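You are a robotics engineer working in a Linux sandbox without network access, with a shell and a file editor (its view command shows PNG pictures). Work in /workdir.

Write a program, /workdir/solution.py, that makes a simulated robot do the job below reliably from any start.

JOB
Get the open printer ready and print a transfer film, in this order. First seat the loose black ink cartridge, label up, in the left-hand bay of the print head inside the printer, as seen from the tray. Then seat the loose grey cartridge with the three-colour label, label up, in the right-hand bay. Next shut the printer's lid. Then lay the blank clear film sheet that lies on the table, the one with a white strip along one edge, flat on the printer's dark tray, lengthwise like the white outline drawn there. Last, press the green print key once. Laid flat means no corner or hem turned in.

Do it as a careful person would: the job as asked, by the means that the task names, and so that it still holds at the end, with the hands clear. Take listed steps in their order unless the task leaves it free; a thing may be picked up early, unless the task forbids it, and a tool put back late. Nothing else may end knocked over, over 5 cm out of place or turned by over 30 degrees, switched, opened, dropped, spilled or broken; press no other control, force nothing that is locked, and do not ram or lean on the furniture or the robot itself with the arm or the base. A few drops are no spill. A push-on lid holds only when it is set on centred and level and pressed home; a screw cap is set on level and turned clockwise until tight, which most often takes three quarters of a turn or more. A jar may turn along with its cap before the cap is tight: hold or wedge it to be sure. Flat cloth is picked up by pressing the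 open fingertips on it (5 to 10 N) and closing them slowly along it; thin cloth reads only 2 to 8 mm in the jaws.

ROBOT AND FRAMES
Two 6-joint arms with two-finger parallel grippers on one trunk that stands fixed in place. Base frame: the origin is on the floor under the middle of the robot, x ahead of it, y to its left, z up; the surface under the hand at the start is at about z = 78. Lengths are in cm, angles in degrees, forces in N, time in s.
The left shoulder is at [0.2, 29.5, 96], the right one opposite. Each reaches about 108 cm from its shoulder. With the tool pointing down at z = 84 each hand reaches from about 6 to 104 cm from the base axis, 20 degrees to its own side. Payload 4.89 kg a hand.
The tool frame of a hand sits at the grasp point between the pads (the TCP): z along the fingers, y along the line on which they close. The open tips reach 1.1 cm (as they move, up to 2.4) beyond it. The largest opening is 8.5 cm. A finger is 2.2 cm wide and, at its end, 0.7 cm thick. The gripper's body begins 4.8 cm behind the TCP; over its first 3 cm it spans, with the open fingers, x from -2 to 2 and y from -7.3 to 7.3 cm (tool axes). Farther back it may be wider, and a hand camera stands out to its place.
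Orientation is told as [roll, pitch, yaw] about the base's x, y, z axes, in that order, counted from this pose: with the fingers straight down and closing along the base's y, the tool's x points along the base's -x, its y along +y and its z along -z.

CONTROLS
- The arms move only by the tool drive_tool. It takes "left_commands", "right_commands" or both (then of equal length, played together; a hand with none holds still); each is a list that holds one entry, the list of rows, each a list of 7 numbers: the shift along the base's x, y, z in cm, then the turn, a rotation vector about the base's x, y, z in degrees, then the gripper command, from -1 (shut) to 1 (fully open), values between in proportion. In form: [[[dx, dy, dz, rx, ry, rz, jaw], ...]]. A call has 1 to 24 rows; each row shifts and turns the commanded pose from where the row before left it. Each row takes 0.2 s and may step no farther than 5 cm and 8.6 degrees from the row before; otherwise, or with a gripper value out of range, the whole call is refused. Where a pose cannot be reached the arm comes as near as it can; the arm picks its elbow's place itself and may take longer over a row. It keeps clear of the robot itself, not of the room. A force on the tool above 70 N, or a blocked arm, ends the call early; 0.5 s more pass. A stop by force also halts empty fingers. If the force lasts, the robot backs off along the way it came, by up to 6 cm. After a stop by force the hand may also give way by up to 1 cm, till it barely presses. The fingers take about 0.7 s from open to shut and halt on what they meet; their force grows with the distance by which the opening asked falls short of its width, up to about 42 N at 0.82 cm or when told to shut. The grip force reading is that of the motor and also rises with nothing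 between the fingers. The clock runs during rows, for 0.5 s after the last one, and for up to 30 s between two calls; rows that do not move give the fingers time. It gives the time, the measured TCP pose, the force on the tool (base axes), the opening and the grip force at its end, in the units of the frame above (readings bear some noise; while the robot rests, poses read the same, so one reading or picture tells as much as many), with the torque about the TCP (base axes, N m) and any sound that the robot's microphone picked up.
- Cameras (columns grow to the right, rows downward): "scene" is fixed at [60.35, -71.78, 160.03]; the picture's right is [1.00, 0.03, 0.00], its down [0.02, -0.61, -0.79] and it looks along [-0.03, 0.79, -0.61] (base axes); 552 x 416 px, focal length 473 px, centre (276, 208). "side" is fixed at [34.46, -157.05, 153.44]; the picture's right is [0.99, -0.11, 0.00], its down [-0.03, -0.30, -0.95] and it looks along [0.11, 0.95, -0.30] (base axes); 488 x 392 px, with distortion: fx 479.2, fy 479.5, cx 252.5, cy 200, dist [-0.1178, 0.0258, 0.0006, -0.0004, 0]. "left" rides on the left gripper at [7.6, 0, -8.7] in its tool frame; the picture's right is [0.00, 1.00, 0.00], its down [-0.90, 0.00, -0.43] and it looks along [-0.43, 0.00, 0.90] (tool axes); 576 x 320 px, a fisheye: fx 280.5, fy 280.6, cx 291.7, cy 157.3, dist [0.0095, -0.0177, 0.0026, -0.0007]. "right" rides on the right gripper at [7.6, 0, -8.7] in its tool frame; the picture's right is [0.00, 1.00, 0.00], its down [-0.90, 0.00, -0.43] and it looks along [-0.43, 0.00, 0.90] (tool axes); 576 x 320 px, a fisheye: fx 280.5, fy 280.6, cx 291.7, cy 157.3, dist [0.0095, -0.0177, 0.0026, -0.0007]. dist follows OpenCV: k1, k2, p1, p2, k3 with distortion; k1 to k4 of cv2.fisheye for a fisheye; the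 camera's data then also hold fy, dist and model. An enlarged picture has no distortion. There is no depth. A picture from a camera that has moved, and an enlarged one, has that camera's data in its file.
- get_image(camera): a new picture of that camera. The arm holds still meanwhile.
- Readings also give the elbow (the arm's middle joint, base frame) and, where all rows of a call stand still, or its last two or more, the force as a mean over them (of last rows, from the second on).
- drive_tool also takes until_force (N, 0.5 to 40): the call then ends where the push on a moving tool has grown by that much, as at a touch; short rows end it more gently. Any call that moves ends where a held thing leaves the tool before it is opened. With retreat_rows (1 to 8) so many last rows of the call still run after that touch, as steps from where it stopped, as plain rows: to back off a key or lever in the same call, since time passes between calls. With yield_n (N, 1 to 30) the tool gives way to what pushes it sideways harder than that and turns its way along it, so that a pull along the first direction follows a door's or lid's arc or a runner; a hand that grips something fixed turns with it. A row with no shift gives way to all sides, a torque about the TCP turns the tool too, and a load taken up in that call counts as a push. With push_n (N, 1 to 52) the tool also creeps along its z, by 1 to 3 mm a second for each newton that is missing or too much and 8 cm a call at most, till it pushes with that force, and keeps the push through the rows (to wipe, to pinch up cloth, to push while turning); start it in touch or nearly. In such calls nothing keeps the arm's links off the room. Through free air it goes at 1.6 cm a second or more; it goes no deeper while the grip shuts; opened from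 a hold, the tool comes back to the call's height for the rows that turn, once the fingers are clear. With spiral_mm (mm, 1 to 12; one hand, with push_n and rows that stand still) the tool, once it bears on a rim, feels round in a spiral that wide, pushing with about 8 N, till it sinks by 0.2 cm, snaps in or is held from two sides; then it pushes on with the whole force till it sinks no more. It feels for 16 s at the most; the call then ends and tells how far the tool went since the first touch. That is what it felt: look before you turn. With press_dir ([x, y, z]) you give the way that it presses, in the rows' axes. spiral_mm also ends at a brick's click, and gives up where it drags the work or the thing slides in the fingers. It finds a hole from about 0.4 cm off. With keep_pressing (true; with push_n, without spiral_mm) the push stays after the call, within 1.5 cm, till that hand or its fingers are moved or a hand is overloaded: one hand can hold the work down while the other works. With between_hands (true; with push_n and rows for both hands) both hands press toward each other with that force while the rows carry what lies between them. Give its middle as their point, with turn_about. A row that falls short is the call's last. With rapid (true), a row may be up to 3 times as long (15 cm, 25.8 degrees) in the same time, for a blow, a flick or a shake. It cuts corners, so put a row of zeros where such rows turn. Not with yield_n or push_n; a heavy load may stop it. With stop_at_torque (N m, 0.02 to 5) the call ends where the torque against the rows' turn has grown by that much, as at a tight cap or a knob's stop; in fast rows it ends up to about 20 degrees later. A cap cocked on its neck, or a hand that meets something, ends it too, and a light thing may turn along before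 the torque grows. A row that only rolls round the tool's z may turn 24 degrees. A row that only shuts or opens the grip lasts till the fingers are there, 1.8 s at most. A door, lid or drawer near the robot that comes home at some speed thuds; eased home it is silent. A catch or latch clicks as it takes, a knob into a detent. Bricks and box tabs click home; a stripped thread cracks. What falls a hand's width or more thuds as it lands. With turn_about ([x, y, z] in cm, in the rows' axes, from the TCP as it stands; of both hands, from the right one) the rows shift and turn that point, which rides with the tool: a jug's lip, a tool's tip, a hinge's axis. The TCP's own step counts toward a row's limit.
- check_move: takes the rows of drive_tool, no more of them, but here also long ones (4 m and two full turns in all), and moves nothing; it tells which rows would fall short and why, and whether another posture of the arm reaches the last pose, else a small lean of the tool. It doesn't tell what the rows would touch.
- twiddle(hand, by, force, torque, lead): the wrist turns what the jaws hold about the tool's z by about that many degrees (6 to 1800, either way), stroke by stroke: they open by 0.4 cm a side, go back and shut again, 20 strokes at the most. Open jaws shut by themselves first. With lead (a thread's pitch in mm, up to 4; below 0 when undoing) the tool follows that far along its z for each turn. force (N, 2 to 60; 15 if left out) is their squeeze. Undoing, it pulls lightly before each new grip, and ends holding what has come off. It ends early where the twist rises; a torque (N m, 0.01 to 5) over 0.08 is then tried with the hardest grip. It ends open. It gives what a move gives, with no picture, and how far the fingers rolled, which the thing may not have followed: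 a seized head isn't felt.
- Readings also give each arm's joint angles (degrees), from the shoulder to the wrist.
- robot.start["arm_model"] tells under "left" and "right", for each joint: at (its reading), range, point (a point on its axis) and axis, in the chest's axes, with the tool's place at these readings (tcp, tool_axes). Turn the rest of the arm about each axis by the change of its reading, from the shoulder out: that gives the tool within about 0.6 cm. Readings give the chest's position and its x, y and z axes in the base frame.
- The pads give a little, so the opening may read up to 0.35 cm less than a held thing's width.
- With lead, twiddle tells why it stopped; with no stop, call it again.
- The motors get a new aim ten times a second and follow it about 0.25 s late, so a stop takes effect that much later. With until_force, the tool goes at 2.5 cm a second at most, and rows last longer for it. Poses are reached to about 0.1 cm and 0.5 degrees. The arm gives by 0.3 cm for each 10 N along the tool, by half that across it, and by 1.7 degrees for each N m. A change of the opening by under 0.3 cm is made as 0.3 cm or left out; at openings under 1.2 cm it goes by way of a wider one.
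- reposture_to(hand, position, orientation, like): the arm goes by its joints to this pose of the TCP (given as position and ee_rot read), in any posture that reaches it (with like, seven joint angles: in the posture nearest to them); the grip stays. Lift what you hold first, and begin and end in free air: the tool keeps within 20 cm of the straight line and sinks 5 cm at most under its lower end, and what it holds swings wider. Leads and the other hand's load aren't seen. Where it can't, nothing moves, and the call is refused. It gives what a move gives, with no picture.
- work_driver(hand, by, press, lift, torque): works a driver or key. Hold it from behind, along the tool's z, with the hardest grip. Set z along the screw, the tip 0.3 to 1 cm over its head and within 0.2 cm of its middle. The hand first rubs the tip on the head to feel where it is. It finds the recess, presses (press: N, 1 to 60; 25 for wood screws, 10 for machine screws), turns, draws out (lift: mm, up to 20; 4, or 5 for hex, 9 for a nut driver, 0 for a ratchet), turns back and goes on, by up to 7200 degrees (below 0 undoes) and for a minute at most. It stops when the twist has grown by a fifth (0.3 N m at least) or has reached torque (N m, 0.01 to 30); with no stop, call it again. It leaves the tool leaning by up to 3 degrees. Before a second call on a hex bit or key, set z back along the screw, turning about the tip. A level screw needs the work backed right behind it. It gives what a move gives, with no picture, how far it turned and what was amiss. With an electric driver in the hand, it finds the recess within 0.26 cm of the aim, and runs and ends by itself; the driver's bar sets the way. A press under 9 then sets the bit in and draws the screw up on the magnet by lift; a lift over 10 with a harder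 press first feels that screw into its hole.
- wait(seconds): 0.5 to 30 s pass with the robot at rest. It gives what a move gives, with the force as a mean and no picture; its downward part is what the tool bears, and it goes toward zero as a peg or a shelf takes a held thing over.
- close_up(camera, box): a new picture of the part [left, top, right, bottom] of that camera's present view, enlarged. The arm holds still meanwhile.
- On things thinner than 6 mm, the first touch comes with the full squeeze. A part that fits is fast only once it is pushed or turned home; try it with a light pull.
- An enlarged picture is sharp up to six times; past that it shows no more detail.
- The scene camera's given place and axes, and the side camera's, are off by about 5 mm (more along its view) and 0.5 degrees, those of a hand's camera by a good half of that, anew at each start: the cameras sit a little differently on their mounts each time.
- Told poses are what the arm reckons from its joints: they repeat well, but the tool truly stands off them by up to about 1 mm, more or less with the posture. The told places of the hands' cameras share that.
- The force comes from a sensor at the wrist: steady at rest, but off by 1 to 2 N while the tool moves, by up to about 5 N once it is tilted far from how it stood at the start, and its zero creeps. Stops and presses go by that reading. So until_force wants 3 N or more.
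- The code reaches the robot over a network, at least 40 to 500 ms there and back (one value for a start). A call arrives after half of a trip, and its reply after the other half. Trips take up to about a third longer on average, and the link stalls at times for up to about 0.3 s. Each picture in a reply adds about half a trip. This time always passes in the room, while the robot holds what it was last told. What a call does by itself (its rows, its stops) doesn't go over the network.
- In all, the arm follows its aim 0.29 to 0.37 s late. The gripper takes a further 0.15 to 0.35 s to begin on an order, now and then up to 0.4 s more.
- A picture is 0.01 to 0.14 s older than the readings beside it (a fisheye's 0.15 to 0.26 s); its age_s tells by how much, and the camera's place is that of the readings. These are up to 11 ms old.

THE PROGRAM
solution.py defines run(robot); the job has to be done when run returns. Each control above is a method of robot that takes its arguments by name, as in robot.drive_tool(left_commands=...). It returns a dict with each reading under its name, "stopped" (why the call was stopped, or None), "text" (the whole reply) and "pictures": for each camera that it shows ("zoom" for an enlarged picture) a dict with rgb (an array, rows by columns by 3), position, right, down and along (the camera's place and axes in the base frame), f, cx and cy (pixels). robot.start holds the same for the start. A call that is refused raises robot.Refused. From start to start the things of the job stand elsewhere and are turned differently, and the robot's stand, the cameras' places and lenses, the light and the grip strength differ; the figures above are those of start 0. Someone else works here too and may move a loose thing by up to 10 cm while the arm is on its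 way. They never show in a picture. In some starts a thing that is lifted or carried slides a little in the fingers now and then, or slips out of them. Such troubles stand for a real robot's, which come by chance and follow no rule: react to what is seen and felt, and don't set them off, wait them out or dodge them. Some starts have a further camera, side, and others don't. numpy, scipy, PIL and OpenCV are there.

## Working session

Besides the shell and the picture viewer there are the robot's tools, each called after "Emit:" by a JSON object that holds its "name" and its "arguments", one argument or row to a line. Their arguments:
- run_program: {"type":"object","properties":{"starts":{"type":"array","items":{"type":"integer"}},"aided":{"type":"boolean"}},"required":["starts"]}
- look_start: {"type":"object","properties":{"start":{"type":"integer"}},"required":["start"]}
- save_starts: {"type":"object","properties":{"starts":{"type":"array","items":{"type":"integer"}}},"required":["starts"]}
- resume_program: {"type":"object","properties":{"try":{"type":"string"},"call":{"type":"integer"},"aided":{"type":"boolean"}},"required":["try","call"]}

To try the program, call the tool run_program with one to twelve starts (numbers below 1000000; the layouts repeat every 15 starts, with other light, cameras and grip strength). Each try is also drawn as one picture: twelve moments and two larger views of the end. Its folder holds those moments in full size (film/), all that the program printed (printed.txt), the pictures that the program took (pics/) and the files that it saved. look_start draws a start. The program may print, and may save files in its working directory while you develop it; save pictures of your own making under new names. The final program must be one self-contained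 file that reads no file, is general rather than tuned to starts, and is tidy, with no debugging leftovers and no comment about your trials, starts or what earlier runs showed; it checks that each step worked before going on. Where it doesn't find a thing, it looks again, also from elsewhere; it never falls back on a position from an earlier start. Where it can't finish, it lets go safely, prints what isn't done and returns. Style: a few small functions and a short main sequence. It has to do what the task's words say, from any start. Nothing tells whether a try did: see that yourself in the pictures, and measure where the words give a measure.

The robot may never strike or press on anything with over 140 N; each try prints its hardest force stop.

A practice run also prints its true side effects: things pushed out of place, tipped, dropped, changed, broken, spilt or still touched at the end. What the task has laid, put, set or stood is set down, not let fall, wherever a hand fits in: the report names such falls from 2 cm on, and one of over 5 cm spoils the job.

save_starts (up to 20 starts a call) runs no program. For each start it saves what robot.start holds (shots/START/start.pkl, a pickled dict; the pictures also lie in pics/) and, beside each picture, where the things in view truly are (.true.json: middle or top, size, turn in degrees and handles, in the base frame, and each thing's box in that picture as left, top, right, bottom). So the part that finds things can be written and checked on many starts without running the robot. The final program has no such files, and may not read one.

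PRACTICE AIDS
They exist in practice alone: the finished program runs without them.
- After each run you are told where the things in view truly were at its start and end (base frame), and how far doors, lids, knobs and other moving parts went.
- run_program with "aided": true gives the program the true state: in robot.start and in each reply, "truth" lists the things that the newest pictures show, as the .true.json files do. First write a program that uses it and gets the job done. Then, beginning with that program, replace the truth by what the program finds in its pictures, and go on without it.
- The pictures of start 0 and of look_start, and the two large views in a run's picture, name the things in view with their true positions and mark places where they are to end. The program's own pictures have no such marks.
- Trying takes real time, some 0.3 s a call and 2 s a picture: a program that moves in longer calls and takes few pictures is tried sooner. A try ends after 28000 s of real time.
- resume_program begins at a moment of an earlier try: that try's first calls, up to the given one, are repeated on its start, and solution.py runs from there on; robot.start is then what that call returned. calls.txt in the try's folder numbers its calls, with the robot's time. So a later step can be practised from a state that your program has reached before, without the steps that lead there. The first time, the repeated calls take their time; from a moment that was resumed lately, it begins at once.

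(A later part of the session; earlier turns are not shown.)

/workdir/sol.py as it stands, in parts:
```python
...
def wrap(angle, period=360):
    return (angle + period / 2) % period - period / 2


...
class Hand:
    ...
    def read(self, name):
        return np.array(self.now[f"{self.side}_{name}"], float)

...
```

```bash
cd /workdir && cat sol.py
```

```text
"""Seat both ink cartridges, shut the lid, lay the film on the tray and press the print key.

Lengths are in cm and angles in degrees. The left hand does the work and finds things with its
own camera. Measures of the printer count from the middle of its tray: x into the printer, y to
the left, z up.
"""
from itertools import product

import cv2
import numpy as np
from scipy.ndimage import gaussian_filter1d
from scipy.optimize import least_squares
from scipy.spatial.transform import Rotation

TABLE = 78.0
SHOULDER = np.array([0.2, 29.5, 96.0])
TRAY_HEIGHT = 3.5
CARTRIDGE = np.array([4.6, 2.6, 5.8])
FALLEN_SIZES = ((5.8, 4.6, 2.6), (5.8, 2.6, 4.6), (4.6, 2.6, 5.8))
CANVAS, DECK, BAY_FLOOR, BAY_RIM = TABLE + np.array([1.6, 3.3, 6.0, 8.5])


class Mishap(Exception):
    """Something went wrong in a step, which then starts afresh."""


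def require(condition, mishap):
    if not condition:
        raise Mishap(mishap)


# ---------------------------------------------------------------- geometry

def turn(roll=0.0, pitch=0.0, yaw=0.0):
    return Rotation.from_euler("xyz", [roll, pitch, yaw], degrees=True)


def wrap(angle, period=360):
    return (angle + period / 2) % period - period / 2


class Pose:
    """A place and an orientation; calling it maps points out of its own frame."""

    def __init__(self, at, rot=turn()):
        self.at, self.rot = np.array(at, float), rot

    def __call__(self, points):
        return self.at + np.asarray(points, float) @ self.rot.as_matrix().T

    def __mul__(self, other):
        return Pose(self(other.at), self.rot * other.rot)

    def inverse(self):
        return Pose(-self.rot.inv().apply(self.at), self.rot.inv())

    def moved(self, x=0.0, y=0.0, z=0.0, roll=0.0, pitch=0.0, yaw=0.0):
        """This pose, shifted and turned in its own axes."""
        return self * Pose([x, y, z], turn(roll, pitch, yaw))

    def raised(self, dz):
        return Pose(self.at + [0, 0, dz], self.rot)

    @property
    def angles(self):
        return self.rot.as_euler("xyz", degrees=True)


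# ---------------------------------------------------------------- seeing

class View:
    """A picture of the hand's fisheye camera; mount corrects how the camera sits on the hand."""

    def __init__(self, picture, mount):
        axes = np.array([picture[name] for name in ("right", "down", "along")]).T
        self.told = Pose(picture["position"], Rotation.from_matrix(axes))
        self.lens, self.mount = picture, mount
        self.image = picture["rgb"].astype(np.float32)

    def pixels(self, points, mount=None):
        camera = self.told.moved(*(self.mount if mount is None else mount))
        x, y, z = np.moveaxis(camera.inverse()(points), -1, 0)
        radius = np.hypot(x, y) + 1e-9
        angle = np.arctan2(radius, z)
        scale = angle * np.polyval([*self.lens["dist"][::-1], 1], angle ** 2) / radius
        return np.stack([self.lens["cx"] + self.lens["f"] * scale * x,
                         self.lens["cy"] + self.lens["fy"] * scale * y], -1)

    def colours(self, pixels):
        return cv2.remap(self.image, pixels.astype(np.float32), None, cv2.INTER_LINEAR)

    def sample(self, points):
        return self.colours(self.pixels(points))


def grid(half, step):
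    xs, ys = (step * np.arange(-round(h / step), round(h / step) + 1) for h in half)
    return np.stack(np.meshgrid(xs, ys, [0.0], indexing="ij"), -1)[:, :, 0]


def detail(image):
    """The edges of an image with their contrast evened out, so that shade and glare count little."""
    image = np.log(image + 12)
    band = cv2.GaussianBlur(image, (0, 0), 1.0) - cv2.GaussianBlur(image, (0, 0), 2.5)
    energy = cv2.GaussianBlur((band ** 2).mean(-1), (0, 0), 4.0)
    return band / np.sqrt(energy + 0.001)[..., None]


class Pattern:
    """A flat design painted from patches (x, y, half x, half y, colour) on a ground."""

    def __init__(self, step, half, ground, *patches):
        self.step, self.half = step, np.array(half)
        points = grid(half, step)[..., :2]
        image = np.full((*points.shape[:2], 3), ground, np.float32)
        for x, y, half_x, half_y, colour in patches:
            inside = (np.array([half_x, half_y]) - np.abs(points - [x, y])) / step + 0.5
            image += np.clip(inside, 0, 1).prod(-1)[..., None] * (np.array(colour) - image)
        self.detail = detail(image)

    def scores(self, image):
        """The correlation with each part of an image; near zero where that is blank."""
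        window = np.ones(self.detail.shape[:2], np.float32)
        energy = np.maximum(cv2.matchTemplate((image ** 2).sum(-1), window, cv2.TM_CCORR), 0.1 * window.size)
        return cv2.matchTemplate(image, self.detail, cv2.TM_CCORR) / np.sqrt(energy) / np.linalg.norm(self.detail)


def search(views, pattern, planes, reach, rival=None):
    """Slide the pattern over each plane, up to reach from its origin; give the best score and pose.
    Places where a rival pattern fits better are passed over."""
    points = grid(pattern.half + reach, pattern.step)
    rows, columns = pattern.detail.shape[:2]
    found = []
    for plane in planes:
        images = [detail(view.sample(plane(points))) for view in views]
        scores = np.mean([pattern.scores(image) for image in images], 0)
        if rival:
            scores[np.mean([rival.scores(image) for image in images], 0) > scores] = 0
        _, score, _, (column, row) = cv2.minMaxLoc(scores)
        found.append((score, plane.moved(*points[row + rows // 2, column + columns // 2])))
    return max(found, key=lambda match: match[0])


def plain_face_scores(views, points, size):
    """For each point of a grid in steps of 0.2: how well a rectangle round it has four edges and none inside."""
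    rows, columns = (round(length / 0.4) for length in size)
    sides, inside = 0, 0
    for view in views:
        image = cv2.GaussianBlur(np.log(view.sample(points).mean(-1) + 12), (0, 0), 0.7)
        slope_x, slope_y = np.abs(np.gradient(image)) / 0.04
        ends = cv2.blur(np.tanh(np.maximum(slope_x - slope_y, 0)), (2 * columns - 1, 1))
        flanks = cv2.blur(np.tanh(np.maximum(slope_y - slope_x, 0)), (1, 2 * rows - 1))
        sides += np.array([[np.roll(ends, way * rows, 0), np.roll(flanks, way * columns, 1)] for way in (-1, 1)])
        inside += cv2.blur(np.tanh((slope_x + slope_y) / 2), (2 * columns - 5, 2 * rows - 5))
    return (np.abs(sides.prod((0, 1))) ** 0.25 - inside) / len(views)


def level_planes(centre, heights, yaws):
    return [Pose([*centre[:2], z], turn(yaw=yaw)) for z in heights for yaw in yaws]


LIGHT_INSIDE, DARK_INSIDE, EITHER, THIN_LINE = range(4)


def wire(corners, kind, spacing):
    """Short pieces (middle, run, kind) of the edges that join the corners."""
    pieces = []
    for start, end in zip(np.array(corners[:-1], float), np.array(corners[1:], float)):
        count = max(1, round(np.linalg.norm(end - start) / spacing))
        run = (end - start) / (count + 0.5)
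        pieces += [[*(start + run * (i + 0.75)), *run, kind] for i in range(count)]
    return pieces


def frame(x, half_x, half_y, kind, spacing):
    signs = ((1, 1), (-1, 1), (-1, -1), (1, -1), (1, 1))
    return wire([(x + i * half_x, j * half_y, 0) for i, j in signs], kind, spacing)


def find_edges(view, pieces, pose, mount, reach):
    """Look across each piece, up to reach pixels; give where it shows, its normal and if it is seen."""
    middle, run, kind = pieces[:, :3], pieces[:, 3:6], pieces[:, 6:]
    along = view.pixels(pose(middle[:, None] + np.linspace(-0.5, 0.5, 7)[:, None] * run[:, None]), mount)
    centre, tangent = along[:, 3], along[:, -1] - along[:, 0]
    normal = tangent[:, ::-1] * [1, -1] / np.linalg.norm(tangent, axis=1, keepdims=True)
    offsets = np.arange(-reach - 4, reach + 4, 0.1)
    profile = np.mean([view.colours(line[:, None] + offsets[:, None] * normal[:, None]).mean(-1)
                       for line in along.swapaxes(0, 1)], 0)
    slope = gaussian_filter1d(profile, 8, order=1) * 10
    smooth = gaussian_filter1d(profile, 8)
    before, after = np.roll(smooth, 25, 1), np.roll(smooth, -25, 1)
    ridge = (smooth - (before + after) / 2 - np.abs(before - after) / 4) / 2
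    strength = np.choose(kind.astype(int), [slope, -slope, np.abs(slope), ridge])
    strength = strength * np.clip(1 - 0.6 * (offsets / reach) ** 2, 0, 1) * (np.abs(offsets) <= reach)
    shift = offsets[strength.argmax(1)]
    seen = (strength.max(1) > 1.2) & (np.abs(shift) < reach - 0.15)
    seen &= np.all((centre > 3) & (centre < np.array(view.image.shape[1::-1]) - 3), axis=1)
    return centre + shift[:, None] * normal, normal, seen


def fit(views, pieces, pose, free, reaches=(4, 2), mount_too=False):
    """Move a wire model onto the edges in the views. free names what may change of x, y, z, roll,
    pitch and yaw. Gives the pose, the camera's mount and the share of pieces that found their edge."""
    pieces, free = np.array(pieces), free.split()

    def unpack(x):
        mount = views[0].mount + x[len(free):] if mount_too else views[0].mount
        return pose.moved(**dict(zip(free, x))), mount

    def misses(x, edges):
        placed, mount = unpack(x)
        return np.concatenate([((view.pixels(placed(pieces[:, :3]), mount) - target) * normal).sum(1)[seen]
                               for view, (target, normal, seen) in zip(views, edges)] + [0.1 * x])

    x = np.zeros(len(free) + 6 * mount_too)
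    for reach in reaches:
        edges = [find_edges(view, pieces, *unpack(x), reach) for view in views]
        result = least_squares(misses, x, args=(edges,), loss="soft_l1", f_scale=0.3)
        x = result.x
    return *unpack(x), np.sum(np.abs(result.fun[:-len(x)]) < 1) / len(pieces) / len(views)


# ---------------------------------------------------------------- what the things look like

def label(*inks):
    stripes = [(0.245, y, 0.74, 0.35, ink) for y, ink in zip((0.7, 0, -0.7), inks)]
    return Pattern(0.1, (2.6, 1.6), 80, (0, 0, 2.28, 1.28, 220), (1.71, 0, 0.2, 1.02, 150),
                   (-1.3, 0, 0.2, 1.03, 160), *stripes)


PRINTER = Pattern(0.3, (18, 23), 100, (2, 3, 18, 16.2, 70), (0, -12.8, 16, 0.7, 30), (0.2, -17.6, 16.7, 3.8, 220),
                  (0, 0, 14.95, 10.6, 170), (0, 0, 14.75, 10.4, 70), (-13, 0, 1, 1.9, 130),
                  (-13.2, -17.6, 1, 1, (200, 90, 80)), (-6.1, -17.6, 1, 1, (90, 170, 100)),
                  (1.1, -17.6, 1, 1, (90, 120, 190)))
LABELS = {"black": label(40, 40, 40), "colour": label((70, 200, 220), (225, 70, 150), (230, 215, 70))}
BAY = Pattern(0.08, (3.3, 2.3), 45, (0, 0, 2.85, 1.85, 80), (0, 0, 2.45, 1.45, 40))

OUTLINE_WIRE = frame(0, 14.8, 10.45, THIN_LINE, 1.5)
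BAY_WIRE = frame(0, 2.85, 1.85, LIGHT_INSIDE, 0.7) + frame(0, 2.45, 1.45, DARK_INSIDE, 0.7)
LABEL_WIRE = frame(0, 2.28, 1.28, LIGHT_INSIDE, 0.6) + frame(0.245, 0.74, 1.05, DARK_INSIDE, 0.5)
HELD_WIRE = LABEL_WIRE + wire([(-2.3, 1.3, -5.8), (-2.3, -1.3, -5.8)], EITHER, 0.3)
STRIP_WIRE = frame(0, 10.5, 0.5, LIGHT_INSIDE, 1.0)


# ---------------------------------------------------------------- the hand

def bearing(point):
    x, y, _ = point - SHOULDER
    return np.degrees(np.arctan2(y, x))


def distance(point):
    return np.hypot(*(point - SHOULDER)[:2])


def lean(point):
    """How far the fingers must lean forward for the arm to reach down to this point."""
    return np.clip(2.5 * (distance(point) - 87), 0, 25)


def vantage(point, height, roll=0):
    """The steepest pose within reach from which the hand's camera sees a point from this height."""
    for pitch in range(10, -50, -5):
        pose = Pose(point, turn(roll, pitch)).moved(x=7.6 - 0.25 * height, z=height - 8.7)
        if np.linalg.norm(pose([-10, 0, 24.2]) - SHOULDER) < 79:
            break
    return pose


class Hand:
    """An arm with its gripper and camera. Its turn counts from fingers down, closing along y."""

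    def __init__(self, robot, side):
        self.robot, self.side, self.now = robot, side, robot.start
        self.gap, self.mount = 8.5, np.zeros(6)

    def read(self, name):
        return np.array(self.now[f"{self.side}_{name}"], float)

    @property
    def pose(self):
        return Pose(self.read("position"), turn(*self.read("ee_rot")))

    def drive(self, moves, gaps, **options):
        """Play rows of shift and turn, each with its opening; tell whether all of them ran."""
        rows = [[*map(float, move), min(float(gap) / 4.25 - 1, 1)] for move, gap in zip(moves, gaps)]
        self.gap = gaps[-1]
        for first in range(0, len(rows), 24):
            self.now = self.robot.drive_tool(**{f"{self.side}_commands": [rows[first:first + 24]]}, **options)
            if self.now["stopped"]:
                return False
        return True

    def toward(self, goal, step, **options):
        """Move straight toward the goal, turning the way for which the wrist has room."""
        start, shift = self.read("ee_rot"), goal.at - self.pose.at
        swing = wrap(goal.angles - start)
        wrist = self.read("joint angles")[6] - bearing(goal.at) + bearing(self.pose.at)
        swing[2] = np.clip(wrap(wrist + swing[2]), -173, 173) - wrist
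        count = int(max(np.linalg.norm(shift) / step, np.abs(swing).sum() / min(7, 3 * step))) + 1
        turns = [turn(*(start + swing * row / count)) for row in range(count + 1)]
        moves = [[*shift / count, *(b * a.inv()).as_rotvec(degrees=True)] for a, b in zip(turns, turns[1:])]
        return self.drive(moves, [self.gap] * count, **options)

    def go(self, goal, step=4.0, gap=None, **options):
        """Move through free air."""
        self.gap = self.gap if gap is None else gap
        require(self.toward(goal, step, **options), f"the hand was stopped: {self.now['stopped']}")
        require(np.linalg.norm(self.pose.at - goal.at) < 1.5, "the hand fell short of its goal")

    def touch(self, goal, force=5, step=0.4):
        """Move toward the goal until something is felt; tell whether it was."""
        return not self.toward(goal, step, until_force=force)

    def grip(self, *gaps, **options):
        self.drive(np.zeros((len(gaps), 6)), gaps, **options)

    def look(self, pose=None):
        """Take a picture, from as near to this pose as the arm comes."""
        require(not pose or self.toward(pose, 4), f"the hand was stopped: {self.now['stopped']}")
        self.now = self.robot.wait(seconds=0.5)
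        return View(self.robot.get_image(camera=self.side)["pictures"][self.side], self.mount)


class Job:
    """What is known of the room: the printer, where the labels sit when seated, and where things last were."""
    printer = None

    def __init__(self):
        self.seats, self.last = {}, {}

    def clear(self):
        """A pose over the tray from which the hand has a free way to everything."""
        return self.printer.moved(-8, 5, 22)

    def ground(self, points):
        """The height of what lies under these points: the table, the printer's deck or the bays."""
< truncated lines 339-431 >
...ook_round(hand, label.at, 26), kind, label.at, 2)):
            return label, None
        fallen = kind in job.last and find_fallen(views, job, spot, 17)
        if fallen and (fallen := find_fallen(look_round(hand, fallen[0].at, 26), job, fallen[0].at, 2)):
            return fallen
    job.last[kind] = last
    raise Mishap(f"the {kind} cartridge was not found")


def take(hand, hold, width, play=0.5):
    """Come down on a cartridge with open fingers and grip it."""
    hand.go(hold.raised(max(hand.pose.at[2] - hold.at[2], 4)), gap=width + play + 1.3)
    hand.touch(hold)
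    require(hand.pose.at[2] < hold.at[2] + 1, "the fingers met something on their way down")
    hand.grip(0)
    if abs(hand.read("width") - width) > play:
        hand.grip(width + play + 1.3)
        raise Mishap("the fingers did not close on the cartridge")


def set_down(hand, pose):
    """Lower the held cartridge until it rests, about at this pose of the hand, and let it go."""
    hand.go(pose.raised(3), step=1.5)
    hand.touch(pose.raised(-1.5))
    hand.grip(hand.read("width") + 2)
    hand.go(hand.pose.raised(10), step=1.5)


def transfer(hand, lift, goal):
    hand.go(hand.pose.raised(lift), step=0.5, until_force=15)
    hand.go(Pose([*goal.at[:2], hand.pose.at[2]], goal.rot), step=1.5)
    set_down(hand, goal)


def fetch(hand, job, face, height):
    """Bring a cartridge that lies by the printer's wall, where the hand has no room to turn, onto the open tray."""
    hold = Pose(face.at, job.printer.rot * turn(pitch=-lean(face.at)))
    take(hand, hold, 5, play=2.7)
    transfer(hand, job.lift(face([0, 0, -height])), Pose(job.printer([-6, 3, height]), hold.rot))


def stand_up(hand, job, face, length, width, height):
    """Lay a fallen cartridge across the tray, grip it there at a slant and turn its label end up."""
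    face = face.moved(yaw=0 if abs(wrap(face.angles[2] - bearing(face.at))) < 90 else 180)
    take(hand, face, width)
    near_end = face.moved(0.1 - length / 2, 0, -height / 2, pitch=-90)
    colours = hand.look().sample(near_end(grid((height / 2 - 1.1, width / 2 - 0.9), 0.1)))
    label_is_near = np.log(colours + 12).std((0, 1)).max() > 0.3
    laid = job.printer.moved(-8, 3, height, yaw=90)
    transfer(hand, job.lift(face([0, 0, -height])), laid.moved(yaw=180 if label_is_near else 0))
    slant = laid.moved(x=length / 2 - 1.2, pitch=55)
    take(hand, slant, width)
    hand.go(slant.raised(length), step=1.5)
    upright = slant.raised(length - 1.2 - height).moved(pitch=-90)
    hand.go(upright.raised(4), step=1.5)
    set_down(hand, upright)


def grasp(hand, kind, label, tilt):
    """Take a standing cartridge by its sides, near the top; give its label's pose in the hand."""
    hold = Pose([0, 0, -1.4], turn(pitch=-tilt)).moved(z=1.1)
    hand.go((label * hold).raised(12), gap=6)
    for aside in (0, 5, -5):
        view = hand.look((label * hold).raised(6).moved(y=aside))
        score, seen = search_label([view], kind, [label], 1)
        if score > 0.7:
            break
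    require(score > 0.55, f"the {kind} cartridge is no longer where it was")
    label, _, _ = fit([view], LABEL_WIRE, seen, "x y yaw")
    take(hand, label * hold, CARTRIDGE[1])
    return hold.inverse()


def in_hand(hand, kind, held):
    """See how the cartridge sits between the fingers now."""
    require(abs(hand.read("width") - CARTRIDGE[1]) < 0.5, f"the {kind} cartridge is not in the hand")
    view = hand.look()
    planes = [(hand.pose * held).raised(-slide) for slide in np.arange(0, 2, 0.3)]
    _, label = search([view], LABELS[kind], planes, 0.6)
    label, _, share = fit([view], HELD_WIRE, label, "x y z pitch", (8, 4, 2))
    return hand.pose.inverse() * label if share > 0.55 else held


def carry_to_bay(hand, job, kind, label):
    """Take the cartridge low over the tray and over the printer's wall, watching it in the fingers, and
    lower it into its bay. Where it meets the rim, feel for the way in."""
    seat, printer = job.seats[kind], job.printer
    held = grasp(hand, kind, label, lean(seat.at))
    lifted = label.raised(job.lift(label([0, 0, -CARTRIDGE[2]])))
    way = [printer.moved(x, 5, z) for x, z in ((-10, 10), (11, 10), (11, 17.5)) if x > printer.inverse()(label.at)[0]]
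    for stop in (lifted, *way, seat.raised(9.2), seat.raised(4.2)):
        held = in_hand(hand, kind, held)
        hand.go(stop * held.inverse(), step=2)
    home = seat * in_hand(hand, kind, held).inverse()
    hand.go(home.raised(4), step=0.5, until_force=6)
    hand.touch(home.raised(-0.8), force=6)
    if hand.pose.at[2] > home.at[2] + 1.5 and hand.read("width") > 1:
        hand.grip(0, 0, 0, push_n=8, spiral_mm=5, press_dir=[0, 0, -1])
    require(hand.pose.at[2] < home.at[2] + 1.5, f"the {kind} cartridge did not go into its bay")
    hand.grip(4.2)
    hand.go(hand.pose.raised(4.5), step=1.5)
    hand.grip(8.5)


def is_seated(hand, job, kind):
    score, _ = search_label([look_into(hand, job.seats[kind])], kind, [job.seats[kind]], 0.4)
    return score > 0.65


def seat_cartridge(hand, job, kind):
    for _ in range(5):
        top, fallen_size = find_cartridge(hand, job, kind)
        try:
            if fallen_size and job.printer.inverse()(top.at)[0] > 6:
                fetch(hand, job, top, fallen_size[2])
            elif fallen_size:
                stand_up(hand, job, top, *fallen_size)
            elif np.linalg.norm(top.at - job.seats[kind].at) > 0.6:
                carry_to_bay(hand, job, kind, top)
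        finally:
            job.last[kind] = hand.pose.at
        if not fallen_size and is_seated(hand, job, kind):
            return hand.go(job.clear())
    raise Mishap(f"the {kind} cartridge does not sit in its bay")


# ---------------------------------------------------------------- the lid

def shut_lid(hand, job):
    """Tip the open lid forward with the shut fingers, then ease it home by its tab and feel that it is down."""
    def on_lid(angle, y, out, off, pitch):
        """The hand with the lid open by this angle: out from the hinge and off the lid's top face."""
        at = job.printer.moved(30.8, y, 11.5, pitch=angle)([-out, 0, off])
        return Pose(at, job.printer.rot * turn(pitch=pitch))

    def behind_rim(angle, clearance=0.0):
        return on_lid(angle, 12, 15.8, 0, 0.7 * (105 - angle) - 55).moved(x=1.1 + clearance, z=0.3)

    def at_tab(angle, clearance=0.0):
        return on_lid(angle, 0, 17.9 + clearance, -0.85, max(angle - 90, -72)).moved(yaw=-90)

    hand.go(job.printer.moved(10, 12, 34, pitch=-55), gap=0)
    hand.go(job.printer.moved(32, 12, 33.5, pitch=-55))
    hand.go(behind_rim(105, 1.5), step=2)
    for angle in range(105, 44, -10):
        hand.go(behind_rim(angle), step=0.8)
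    hand.go(hand.pose.raised(5))
    hand.go(Pose(job.printer([8, 5, 31]), at_tab(45).rot), gap=6)
    hand.go(at_tab(45, 5))
    hand.go(at_tab(45), step=1, until_force=5)
    hand.grip(1.6)
    for angle, step in ((35, 0.4), (25, 0.4), (15, 0.4), (8, 0.4), (1, 0.1)):
        hand.touch(at_tab(angle), force=8, step=step)
    hand.grip(3.5)
    hand.go(at_tab(5, 4))
    hand.go(job.printer.moved(5, 0, 25, pitch=-25), gap=0)
    hand.go(job.printer.moved(18, 4, 20, pitch=-25))
    felt = hand.touch(job.printer.moved(18, 4, 13, pitch=-25))
    require(felt and hand.pose.at[2] < job.printer.at[2] + 14.6, "the lid is not shut")
    hand.go(hand.pose.raised(5))
    hand.go(job.clear(), gap=8.5)


# ---------------------------------------------------------------- the film

STRIP_OFFSET = 14.35
FILM_CORNERS = [(x, y, 0) for x in (-10.5, 10.5) for y in (-14.85, 14.85)]


def search_strip(view, centre, reach):
    """Find a band as long as the film's strip that is whiter than the ground on both its sides."""
    points = grid((reach + 13, reach + 13), 0.25)
    found = []
    for plane in level_planes(centre, centre[2:], range(0, 180, 2)):
        white = view.sample(plane(points)).min(-1)
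        ground = np.maximum(np.roll(white, 4, 1), np.roll(white, -4, 1))
        band = np.clip((cv2.erode(white, np.ones((1, 3))) - ground) / 60, 0, 1)
        scores = 2 * cv2.blur(band, (1, 85)) - 101 / 85 * cv2.blur(band, (1, 101))
        _, score, _, (column, row) = cv2.minMaxLoc(scores[52:-52, 52:-52])
        found.append((score, plane.moved(*points[row + 52, column + 52])))
    return max(found, key=lambda match: match[0])


def see_strip(hand, job, spot):
    """Look for the strip from above this spot; give its pose or None."""
    spot = job.on_ground(spot)
    view = hand.look(vantage(spot, 38))
    score, strip = search_strip(view, spot, 20)
    strip, _, share = fit([view], STRIP_WIRE, strip, "x y yaw")
    return strip if score > 0.65 and share > 0.5 and job.printer.inverse()(strip.at)[0] < 16.5 else None


def find_film(hand, job, guess):
    """The pose of the film's middle, with y toward its strip. Only the strip shows, so of its two
    sides the sheet is taken to lie on the one nearer the guess."""
    expected = guess([0, STRIP_OFFSET, 0])
    spots = [job.printer([x, y, 0]) for x in (-36, -21, -6, 9) for y in (-12, 12)]
    for spot in [expected, *sorted(spots, key=lambda spot: np.linalg.norm(spot - expected))]:
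        strip = see_strip(hand, job, spot)
        if strip and np.linalg.norm(strip.at[:2] - spot[:2]) > 4:
            strip = see_strip(hand, job, strip.at)
        if strip:
            sides = [strip.moved(yaw=yaw).moved(y=-STRIP_OFFSET) for yaw in (0, 180)]
            return min(sides, key=lambda film: np.linalg.norm(film.at - guess.at))
    raise Mishap("the film was not found")


def press_on(hand, spot):
    """Set the open fingertips down on the film."""
    hand.go(spot.raised(15), gap=8.4)
    hand.go(spot.raised(3), step=0.5, until_force=10)
    require(hand.touch(spot, force=4, step=0.3), "the fingertips found nothing under them")


def carry_film(hand, film, goal):
    """Pinch the film up into a loop, carry it to the goal and let it spread there."""
    press_on(hand, film)
    _, _, share = fit([hand.look()], STRIP_WIRE, film.moved(y=STRIP_OFFSET), "x y yaw", (12, 4))
    require(share > 0.4, "the film is no longer where it was")
    hand.grip(8.4, 8.4, push_n=5)
    hand.grip(*np.linspace(8.4, 3.5, 10), push_n=5)
    hand.go(hand.pose.raised(18), step=1.2)
    hand.go(goal.raised(17), step=1.4)
    for height in (14, 11, 8, 5, 2.7):
        hand.go(goal.raised(height), step=1)
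    hand.grip(*np.linspace(3.5, 8.4, 10), 8.4, 8.4)
    hand.go(goal.raised(14), step=0.6)


def slide_film(hand, job, film, goal, x):
    """Slide the film to the goal with the fingertips set on it at this x of the printer."""
    y = np.clip(job.printer.inverse()(film.at)[1], -5, 5)
    spot = Pose(job.on_ground(job.printer([x, y, 0])), job.printer.rot)
    press_on(hand, spot)
    hand.grip(8.4, 8.4, push_n=4)
    end = goal * film.inverse() * spot
    hand.toward(end.raised(hand.pose.at[2] - end.at[2]), 0.3, push_n=4)
    hand.go(hand.pose.raised(6), step=1)


def lay_film(hand, job):
    """Carry the film over from the table and nudge it onto the outline. If it hangs over the printer's
    front edge, it is first slid onto the side that bears its middle."""
    goal, table = job.printer.moved(yaw=-90), job.printer.moved(-32, 0, -TRAY_HEIGHT)
    for tolerance in (0.5, 0.5, 0.5, 0.5, 0.8, 1.2):
        film = find_film(hand, job, job.last.get("film", table))
        if np.abs(film(FILM_CORNERS) - goal(FILM_CORNERS))[:, :2].max() < tolerance:
            return
        x = job.printer.inverse()(film.at)[0]
        if job.ground(film(FILM_CORNERS)).max() == TABLE:
            try:
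                carry_film(hand, film, goal)
            finally:
                job.last["film"] = hand.pose
        else:
            end, x = (goal, max(x, -11)) if x > -16 else (table, min(x, -23))
            slide_film(hand, job, film, end, x)
            job.last["film"] = end
    raise Mishap("the film does not lie on the outline")


# ---------------------------------------------------------------- the print key

def tray_is_out(hand, job):
    view = hand.look(vantage(job.printer([-12, 0, 0]), 34))
    front = wire([(-14.8, 10.45, 0), (-14.8, -10.45, 0)], THIN_LINE, 1.0)
    return fit([view], front, job.printer, "x", (3, 2))[2] > 0.5


def press_print(hand, job):
    def greenness(key):
        red, green, blue = view.sample(key(grid((0.8, 0.8), 0.1))).mean((0, 1))
        return green - (red + blue) / 2

    keys = [job.printer.moved(x, -17.3, 2) for x in (-13.5, -6.5, 0.5)]
    view = hand.look(vantage(keys[1].at, 24))
    key = max(keys, key=greenness)
    hand.go(key.raised(8), gap=0)
    hand.go(key.raised(3.3))
    hand.grip(0)
    hand.touch(key.raised(1.5), force=7, step=0.15)
    clicked = "click" in hand.now["text"]
    hand.go(key.raised(10))
    hand.grip(8.5)
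    hand.robot.wait(seconds=3)
    require(clicked or not tray_is_out(hand, job), "the key did not go down")


def await_print(hand, job):
    """Watch the tray run into the printer and come out again."""
    require(not tray_is_out(hand, job), "the printer did not start")
    for _ in range(12):
        hand.robot.wait(seconds=5)
        if tray_is_out(hand, job):
            return
    raise Mishap("the tray did not come out again")


# ---------------------------------------------------------------- the job

def back_off(hand, job):
    """Put down whatever cartridge is in the hand, on the tray, and take the open hand clear."""
    hand.toward(Pose([*hand.pose.at[:2], max(hand.pose.at[2] + 3, TABLE + 23)], hand.pose.rot), 2)
    if hand.gap == 0 and hand.read("width") > 1:
        spot = Pose(job.printer([-8, 3, 0]), turn(0, hand.read("ee_rot")[1], 0))
        hand.toward(spot.raised(20), 2)
        hand.toward(spot.raised(10), 2)
        hand.touch(spot)
        hand.grip(8.5)
        hand.toward(spot.raised(20), 2)
    hand.grip(8.5)
    if job.printer:
        hand.toward(job.clear(), 4)


def persist(hand, job, step, tries, *arguments):
    for _ in range(tries):
        try:
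            step(hand, job, *arguments)
            return True
        except (Mishap, hand.robot.Refused) as mishap:
            print(f"{step.__name__}: {mishap}")
            back_off(hand, job)
    return False


STEPS = (("find the printer", find_printer, 2),
         ("find the bays", find_bays, 2),
         ("seat the black cartridge", seat_cartridge, 10, "black"),
         ("seat the colour cartridge", seat_cartridge, 10, "colour"),
         ("shut the lid", shut_lid, 2),
         ("lay the film on the tray", lay_film, 10),
         ("press the print key", press_print, 2),
         ("see the print through", await_print, 1))


def run(robot):
    Hand(robot, "right").toward(Pose([25, -45, 122]), 4)
    hand, job = Hand(robot, "left"), Job()
    for index, (_, *step) in enumerate(STEPS):
        if not persist(hand, job, *step):
            print("Not done:", ", ".join(name for name, *_ in STEPS[index:]))
            return
    print("The film is printed.")
```

```bash
cd /workdir && sed -n 332,435p sol.py; cat dbg.py; cat mk3.sh; cat sm.py
```

```text
    def clear(self):
        """A pose over the tray from which the hand has a free way to everything."""
        return self.printer.moved(-8, 5, 22)

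    def ground(self, points):
        """The height of what lies under these points: the table, the printer's deck or the bays."""
        x, y, _ = np.moveaxis(self.printer.inverse()(points), -1, 0)
        bays, deck = (abs(x - 21) < 4) & (abs(y - 10.5) < 6), (x > -16) & (abs(y + 1) < 20.5)
        return np.select([bays, deck], [BAY_RIM, DECK], TABLE)

    def on_ground(self, point):
        """The point of the table or of the tray's level that lies under this one."""
        return np.array([*point[:2], TABLE if self.ground(point) == TABLE else self.printer.at[2]])

    def lift(self, foot):
        """How far to lift a thing whose foot is at this point, so that it clears what is about it."""
        x, _, z = self.printer.inverse()(foot)
        return max(2, (11.7 if x > 11 else 4.2) - z)


# ---------------------------------------------------------------- the printer

def find_printer(hand, job):
    """Find the tray, then fit the printer's pose and the camera's mount to its outline seen from all round."""
    for y in (5, -15, 25):
        view = hand.look(Pose([52, y, 125], turn(pitch=-8)))
        score, printer = search([view], PRINTER, level_planes([62, y], [TABLE + TRAY_HEIGHT], range(-30, 31, 5)), 30)
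        if score > 0.33:
            break
    require(score > 0.33, "the printer was not found")
    views = [hand.look(printer.moved(x, y, z, 0, pitch, yaw)) for x, y, z, pitch, yaw in (
        (-4, 0, 35, 0, 0), (-6, -6, 13, 0, 90), (-8, 8, 13, 0, 0), (-12, -6, 18, -35, 0), (4, 6, 16, 0, -90),
        (10, -4, 16, -10, 0))]
    printer, mount, share = fit(views, OUTLINE_WIRE, printer, "x y z yaw", (14, 6, 2.5), mount_too=True)
    require(share > 0.6, "the outline on the tray was not made out")
    job.printer, hand.mount = printer, mount


def look_into(hand, seat):
    return hand.look(seat.moved(z=8.7, pitch=-lean(seat.at)))


def find_bays(hand, job):
    hand.go(job.printer.moved(8, 7, 20))
    for kind, y in (("colour", 7), ("black", 14)):
        seat = job.printer.moved(21.3, y, 8.3)
        view = look_into(hand, seat)
        _, rim = search([view], BAY, [seat.raised(-3.3)], 2)
        rim, _, share = fit([view], BAY_WIRE, rim, "x y", (3, 2))
        require(share > 0.6, f"the bay for the {kind} cartridge was not made out")
        job.seats[kind] = rim.raised(3.3)
    hand.go(job.clear())


# ---------------------------------------------------------------- the cartridges

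def search_label(views, kind, planes, reach):
    rival = next(pattern for name, pattern in LABELS.items() if name != kind)
    return search(views, LABELS[kind], planes, reach, rival)


def look_round(hand, point, height):
    """Three views of a point, from above and from both sides."""
    return [hand.look(vantage(point, height, roll)) for roll in (18, -18, 0)]


def find_standing(views, kind, near, reach):
    """The pose of the label of a cartridge that stands near this point, or None."""
    heights = np.array([TABLE, CANVAS, DECK, BAY_FLOOR, BAY_RIM]) + CARTRIDGE[2]
    score, label = search_label(views, kind, level_planes(near, heights, range(0, 360, 10)), reach)
    label, _, share = fit(views, LABEL_WIRE, label, "x y z yaw")
    return label if score > 0.55 and share > 0.7 else None


def find_fallen(views, job, near, reach):
    """The pose of the top face of a cartridge that lies near this point and its size as it lies, or None."""
    offsets, found = grid((reach + 3, reach + 3), 0.2), []
    for size, support in product(FALLEN_SIZES, (TABLE, CANVAS, DECK, BAY_RIM)):
        for plane in level_planes(near, [support + size[2]], range(0, 180, 10)):
            points = plane(offsets)
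            possible = (abs(job.ground(points) + 0.8 - support) < 1) & (np.linalg.norm(offsets, axis=-1) < reach)
            if possible.any():
                scores = plain_face_scores(views, points, size[:2]) * possible
                found.append((scores.max(), plane.moved(*offsets.reshape(-1, 3)[scores.argmax()]), size))
    for score, face, size in sorted(found, key=lambda match: -match[0]):
        if score > 0.3 and not any(find_standing(views, kind, face.at, 3) for kind in LABELS):
            return face, size
    return None


def find_cartridge(hand, job, kind):
    """Look where the cartridge last was, then farther and farther off. Give the pose of its label or,
    if it has fallen over, that of its top face together with its size as it lies."""
    last = job.last.get(kind, job.printer([-28, 28, 0]))
    spots = [job.printer([x, y, 0]) for x in (-30, -8, 14) for y in (-16, 6, 28) if x < 0 or y < 20]
    for spot in [last, *sorted(spots, key=lambda spot: np.linalg.norm(spot - last))]:
        views = look_round(hand, np.array([*spot[:2], TABLE + 6]), 40)
        label = find_standing(views, kind, spot, 19)
        if label and (label := find_standing(look_round(hand, label.at, 26), kind, label.at, 2)):
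            return label, None
        fallen = kind in job.last and find_fallen(views, job, spot, 17)
        if fallen and (fallen := find_fallen(look_round(hand, fallen[0].at, 26), job, fallen[0].at, 2)):
            return fallen
    job.last[kind] = last


# ======== debugging wrapper
import builtins, pickle, sys, time
np.set_printoptions(precision=2, suppress=True, linewidth=200)
def log(*a):
    with open('log.txt', 'a') as f: builtins.print(*a, file=f)
def print(*a):
    log("!!", *a)
def things(r):
    t = r.get('truth', [])
    return {x['name']: x for x in (t if isinstance(t, list) else t.get('things', []))}
def who():
    f = sys._getframe(2); out = []
    while f and f.f_code.co_name not in ('persist', 'run'):
        if not f.f_code.co_name.startswith(('<', '_')): out.append(f.f_code.co_name)
        f = f.f_back
    return '/'.join(out[::-1])
_drive, _look, _fit, _search = Hand.drive, Hand.look, fit, search
def _d(self, moves, gaps, **o):
    r = _drive(self, moves, gaps, **o); L = self.now; k = self.side
    log(who(), 't', L['t'], L[k + '_position'], L[k + '_ee_rot'], 'F', L[k + '_ft_force'], 'w', L[k + '_width'], 'j7', L[k + '_joint angles'][6], (L['stopped'] or '')[:130],
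        *[l for l in L['text'].split('\n') if not l.startswith(('left', 'right', 'chest', 't:', 'stopped', 'truth'))])
    return r
N = [0]; TRUTH = {}
def _l(self, pose=None):
    v = _look(self, pose); t = things(LAST[0]); TRUTH.update(t); N[0] += 1
    pickle.dump(dict(v.lens, truth=t, tcp=self.pose.at, rot=self.read('ee_rot'), mount=self.mount, who=who()), open('%03d.pkl' % N[0], 'wb'))
    log('  PIC', N[0], who(), *[(k[:6], x.get('centre'), x.get('yaw'), x.get('tilt')) for k, x in t.items() if 'ink c' in k or 'blank' in k])
    return v
def _f(views, pieces, pose, free, *a, **k):
    r = _fit(views, pieces, pose, free, *a, **k); log('  fit', who(), r[0].at, r[0].angles, 'share %.2f' % r[2], r[1] if k else ''); return r
def _s(views, pattern, planes, *a, **k):
    t0 = time.time(); r = _search(views, pattern, planes, *a, **k); log('  search', who(), '%.2f' % r[0], r[1].at, r[1].angles, '%.1fs' % (time.time() - t0)); return r
Hand.drive, Hand.look, fit, search = _d, _l, _f, _s
_ss = search_strip
def search_strip(*a):
    r = _ss(*a); log('  strip', '%.2f' % r[0], r[1].at, r[1].angles); return r

LAST = [None]; _run = run
class Spy:
    def __init__(s, robot): s.r = robot
    def __getattr__(s, n): return getattr(s.r, n)
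    def get_image(s, **k): LAST[0] = s.r.get_image(**k); return LAST[0]
def run(robot): _run(Spy(robot))
cat /workdir/sol.py /workdir/dbg.py $1 > /workdir/solution.py
import sys,glob,re
for d in sorted(glob.glob(f'runs/{sys.argv[1]}_*')):
    L=open(d+'/log.txt').read().split('\n'); print('==',d)
    for i,l in enumerate(L):
        if l.startswith('!!'):
            if 'printed' not in l:
                print('   ',L[i-1][:230]); print('   ',l[:130])
                nxt=[x for x in L[i:] if 'PIC' in x][:1]; print('      then',[x[:200] for x in nxt])
        if 'spiral' in l or 'insert/grip' in l: print('   ',l[:300])
    def mn(pat,key):
        v=[float(re.search(key,l).group(1)) for l in L if re.search(pat,l)]; return min(v) if v else None
    print('    min: printer',mn('search find_printer',r' (-?\d\.\d\d) \['),mn('fit find_printer',r'share (\S+)'),'bay',mn('fit find_bays',r'share (\S+)'),'survey',mn('search.*find_cartridge/search_label',r' (-?\d\.\d\d) \['),
      'stand',mn('search.*find_standing',r' (-?\d\.\d\d) \['),mn('fit.*find_standing',r'share (\S+)'),'close',mn('search.*grasp',r' (-?\d\.\d\d) \['),'held',mn('fit.*in_hand',r'share (\S+)'),'seated',mn('search.*is_seated',r' (-?\d\.\d\d) \['),
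      'strip',mn('^  strip',r' (-?\d\.\d\d) \['),mn('fit.*find_film',r'share (\S+)'),mn('fit.*carry_film',r'share (\S+)'),'slides',sum('slide_film/toward' in l for l in L))
```

```bash
cd /workdir && python - <<'E'
s=open('sol.py').read()
old="""        swing[2] = np.clip(wrap(wrist + swing[2]), -173, 173) - wrist
"""
new="""        end = wrist + swing[2]
        swing[2] = np.clip(wrap(end) if abs(swing[2]) > 20 else end, -173, 173) - wrist
"""
assert old in s
s=s.replace(old,new)
s=s.replace("return label if score > 0.55 and share > 0.7 else None","return label if score > 0.53 and share > 0.7 else None")
open('sol.py','w').write(s)
E
./mk3.sh; python -c "import ast;ast.parse(open('/workdir/solution.py').read())"; grep -n "j7" runs/026_start43/log.txt | sed -n 8,40p | cut -c1-200
```

```text
15:find_printer/look/toward t 37.7 [78.92, -5.08, 97.48] [-0.1, -9.8, -0.2] F [-0.4, 1.5, -0.7] w 8.51 j7 24.6 
18:find_bays/go/toward t 41.7 [76.62, 5.97, 101.82] [-0.1, -0.3, 0.1] F [0.7, -0.1, -0.6] w 8.51 j7 17.5 
19:find_bays/look_into/look/toward t 43.5 [90.02, 5.98, 98.74] [0.1, -14.4, 0.2] F [-0.5, 0.4, -0.9] w 8.51 j7 15.6 
23:find_bays/look_into/look/toward t 46.9 [90.01, 12.94, 98.79] [0.2, -10.6, -0.3] F [-0.2, 0.7, -0.1] w 8.51 j7 10.5 
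27:find_bays/go/toward t 51.6 [60.57, 3.9, 103.76] [0.1, 0.0, 0.0] F [0.7, -0.6, 0.1] w 8.51 j7 23.3 
28:seat_cartridge/find_cartridge/look_round/look/toward t 53.8 [43.53, 17.27, 113.72] [17.6, 9.9, 0.1] F [-0.6, -0.2, 0.7] w 8.51 j7 23.2 
30:seat_cartridge/find_cartridge/look_round/look/toward t 58.1 [43.46, 36.68, 113.68] [-18.1, 9.8, -0.2] F [0.1, -0.1, -0.9] w 8.51 j7 -22.4 
32:seat_cartridge/find_cartridge/look_round/look/toward t 61.7 [43.7, 26.87, 115.24] [0.1, 10.0, 0.1] F [-0.1, -0.1, -0.5] w 8.51 j7 2.5 
36:seat_cartridge/find_cartridge/look_round/look/toward t 95.8 [50.52, 24.71, 99.96] [18.0, 10.2, 0.3] F [0.3, -0.4, 0.6] w 8.51 j7 13.3 
38:seat_cartridge/find_cartridge/look_round/look/toward t 100.0 [50.53, 35.35, 99.96] [-17.9, 9.5, 0.2] F [0.2, -0.4, -1.6] w 8.51 j7 -17.2 
40:seat_cartridge/find_cartridge/look_round/look/toward t 103.7 [50.59, 30.11, 100.71] [0.2, 10.2, -0.1] F [0.1, -0.3, 0.1] w 8.51 j7 -1.8 
44:seat_cartridge/carry_to_bay/grasp/go/toward t 112.0 [46.41, 30.22, 95.54] [0.0, -10.4, -48.5] F [-0.4, 0.3, -1.6] w 6.05 j7 -55.7 
45:seat_cartridge/carry_to_bay/grasp/look/toward t 113.4 [46.38, 30.15, 89.5] [0.0, -10.3, -48.5] F [0.4, 0.4, -1.2] w 6.05 j7 -55.6 
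49:seat_cartridge/carry_to_bay/grasp/take/go/toward t 117.3 [46.38, 30.17, 89.48] [-0.1, -10.8, -48.5] F [0.2, 0.2, -1.2] w 4.45 j7 -55.9 
50:seat_cartridge/carry_to_bay/grasp/take/touch/toward t 121.6 [46.41, 30.14, 83.37] [-0.1, -10.4, -48.9] F [1.0, 0.5, -1.5] w 4.45 j7 -56.0 
51:seat_cartridge/carry_to_bay/grasp/take/grip t 124.1 [46.42, 30.15, 83.39] [0.0, -10.4, -48.9] F [1.0, 0.5, -1.2] w 2.6 j7 -56.0 
55:seat_cartridge/carry_to_bay/go/toward t 128.0 [46.3, 30.1, 91.12] [-0.1, -9.0, -48.3] F [0.2, 0.5, -2.5] w 2.6 j7 -54.6 
59:seat_cartridge/carry_to_bay/go/toward t 134.1 [58.52, 3.77, 91.07] [0.0, -8.9, -0.3] F [-0.3, 0.8, -0.9] w 2.6 j7 25.1 
63:seat_cartridge/carry_to_bay/go/toward t 139.4 [79.54, 4.11, 91.03] [-0.2, -9.3, 0.3] F [-1.3, 0.4, -1.2] w 2.6 j7 18.8 
67:seat_cartridge/carry_to_bay/go/toward t 143.2 [79.62, 3.92, 98.98] [0.1, -6.4, -0.2] F [0.5, -0.1, -1.4] w 2.6 j7 18.4 
71:seat_cartridge/carry_to_bay/go/toward t 147.8 [89.85, 13.03, 98.95] [0.2, -6.8, -0.2] F [-0.5, 0.2, -1.2] w 2.6 j7 10.5 
75:seat_cartridge/carry_to_bay/go/toward t 151.4 [89.92, 13.05, 93.87] [0.2, -6.8, 0.3] F [0.3, 0.2, -0.4] w 2.6 j7 11.0 
79:seat_cartridge/carry_to_bay/go/toward t 154.7 [89.84, 13.04, 93.75] [-0.3, -6.9, -0.1] F [0.3, 0.1, -0.4] w 2.6 j7 10.4 
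80:seat_cartridge/carry_to_bay/touch/toward t 157.0 [89.81, 13.03, 92.07] [-0.3, -6.9, -0.1] F [0.6, -0.7, 1.3] w 2.6 j7 10.4 stopped in row 7 (left hand): the force on the tool changed by as much as 
81:seat_cartridge/carry_to_bay/grip t 163.2 [90.08, 13.16, 89.74] [-0.2, -7.8, -0.1] F [0.1, 0.1, 0.9] w 2.6 j7 10.5 stopped in row 3 (left hand): it sank and bears again, or is held from two sides; t
82:seat_cartridge/carry_to_bay/grip t 164.8 [90.07, 13.01, 89.71] [-0.1, -7.8, 0.1] F [-0.3, -2.2, -0.4] w 4.12 j7 10.7 
83:seat_cartridge/carry_to_bay/go/toward t 166.6 [90.09, 13.19, 94.2] [-0.2, -7.8, 0.0] F [0.2, 1.2, 0.0] w 4.17 j7 10.4 
84:seat_cartridge/carry_to_bay/grip t 168.7 [90.09, 13.18, 94.19] [-0.2, -7.8, -0.1] F [0.2, 1.1, 0.0] w 8.48 j7 10.5 
85:seat_cartridge/is_seated/look_into/look/toward t 170.1 [89.89, 12.97, 98.71] [0.1, -10.4, -0.1] F [0.0, 0.5, -0.4] w 8.48 j7 10.7 
88:seat_cartridge/go/toward t 174.8 [60.65, 3.92, 103.79] [-0.1, -0.4, 0.0] F [0.7, 0.1, -0.8] w 8.48 j7 23.3 
89:seat_cartridge/find_cartridge/look_round/look/toward t 177.0 [43.54, 17.34, 113.75] [17.8, 10.2, 0.4] F [1.3, -0.4, 0.3] w 8.48 j7 23.4 
91:seat_cartridge/find_cartridge/look_round/look/toward t 181.3 [43.5, 36.6, 113.74] [-17.9, 9.5, 0.0] F [0.6, 0.6, -0.9] w 8.48 j7 -22.1 
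93:seat_cartridge/find_cartridge/look_round/look/toward t 184.9 [43.74, 26.9, 115.29] [-0.2, 10.3, 0.1] F [-0.5, 0.3, 0.1] w 8.48 j7 2.2 
```

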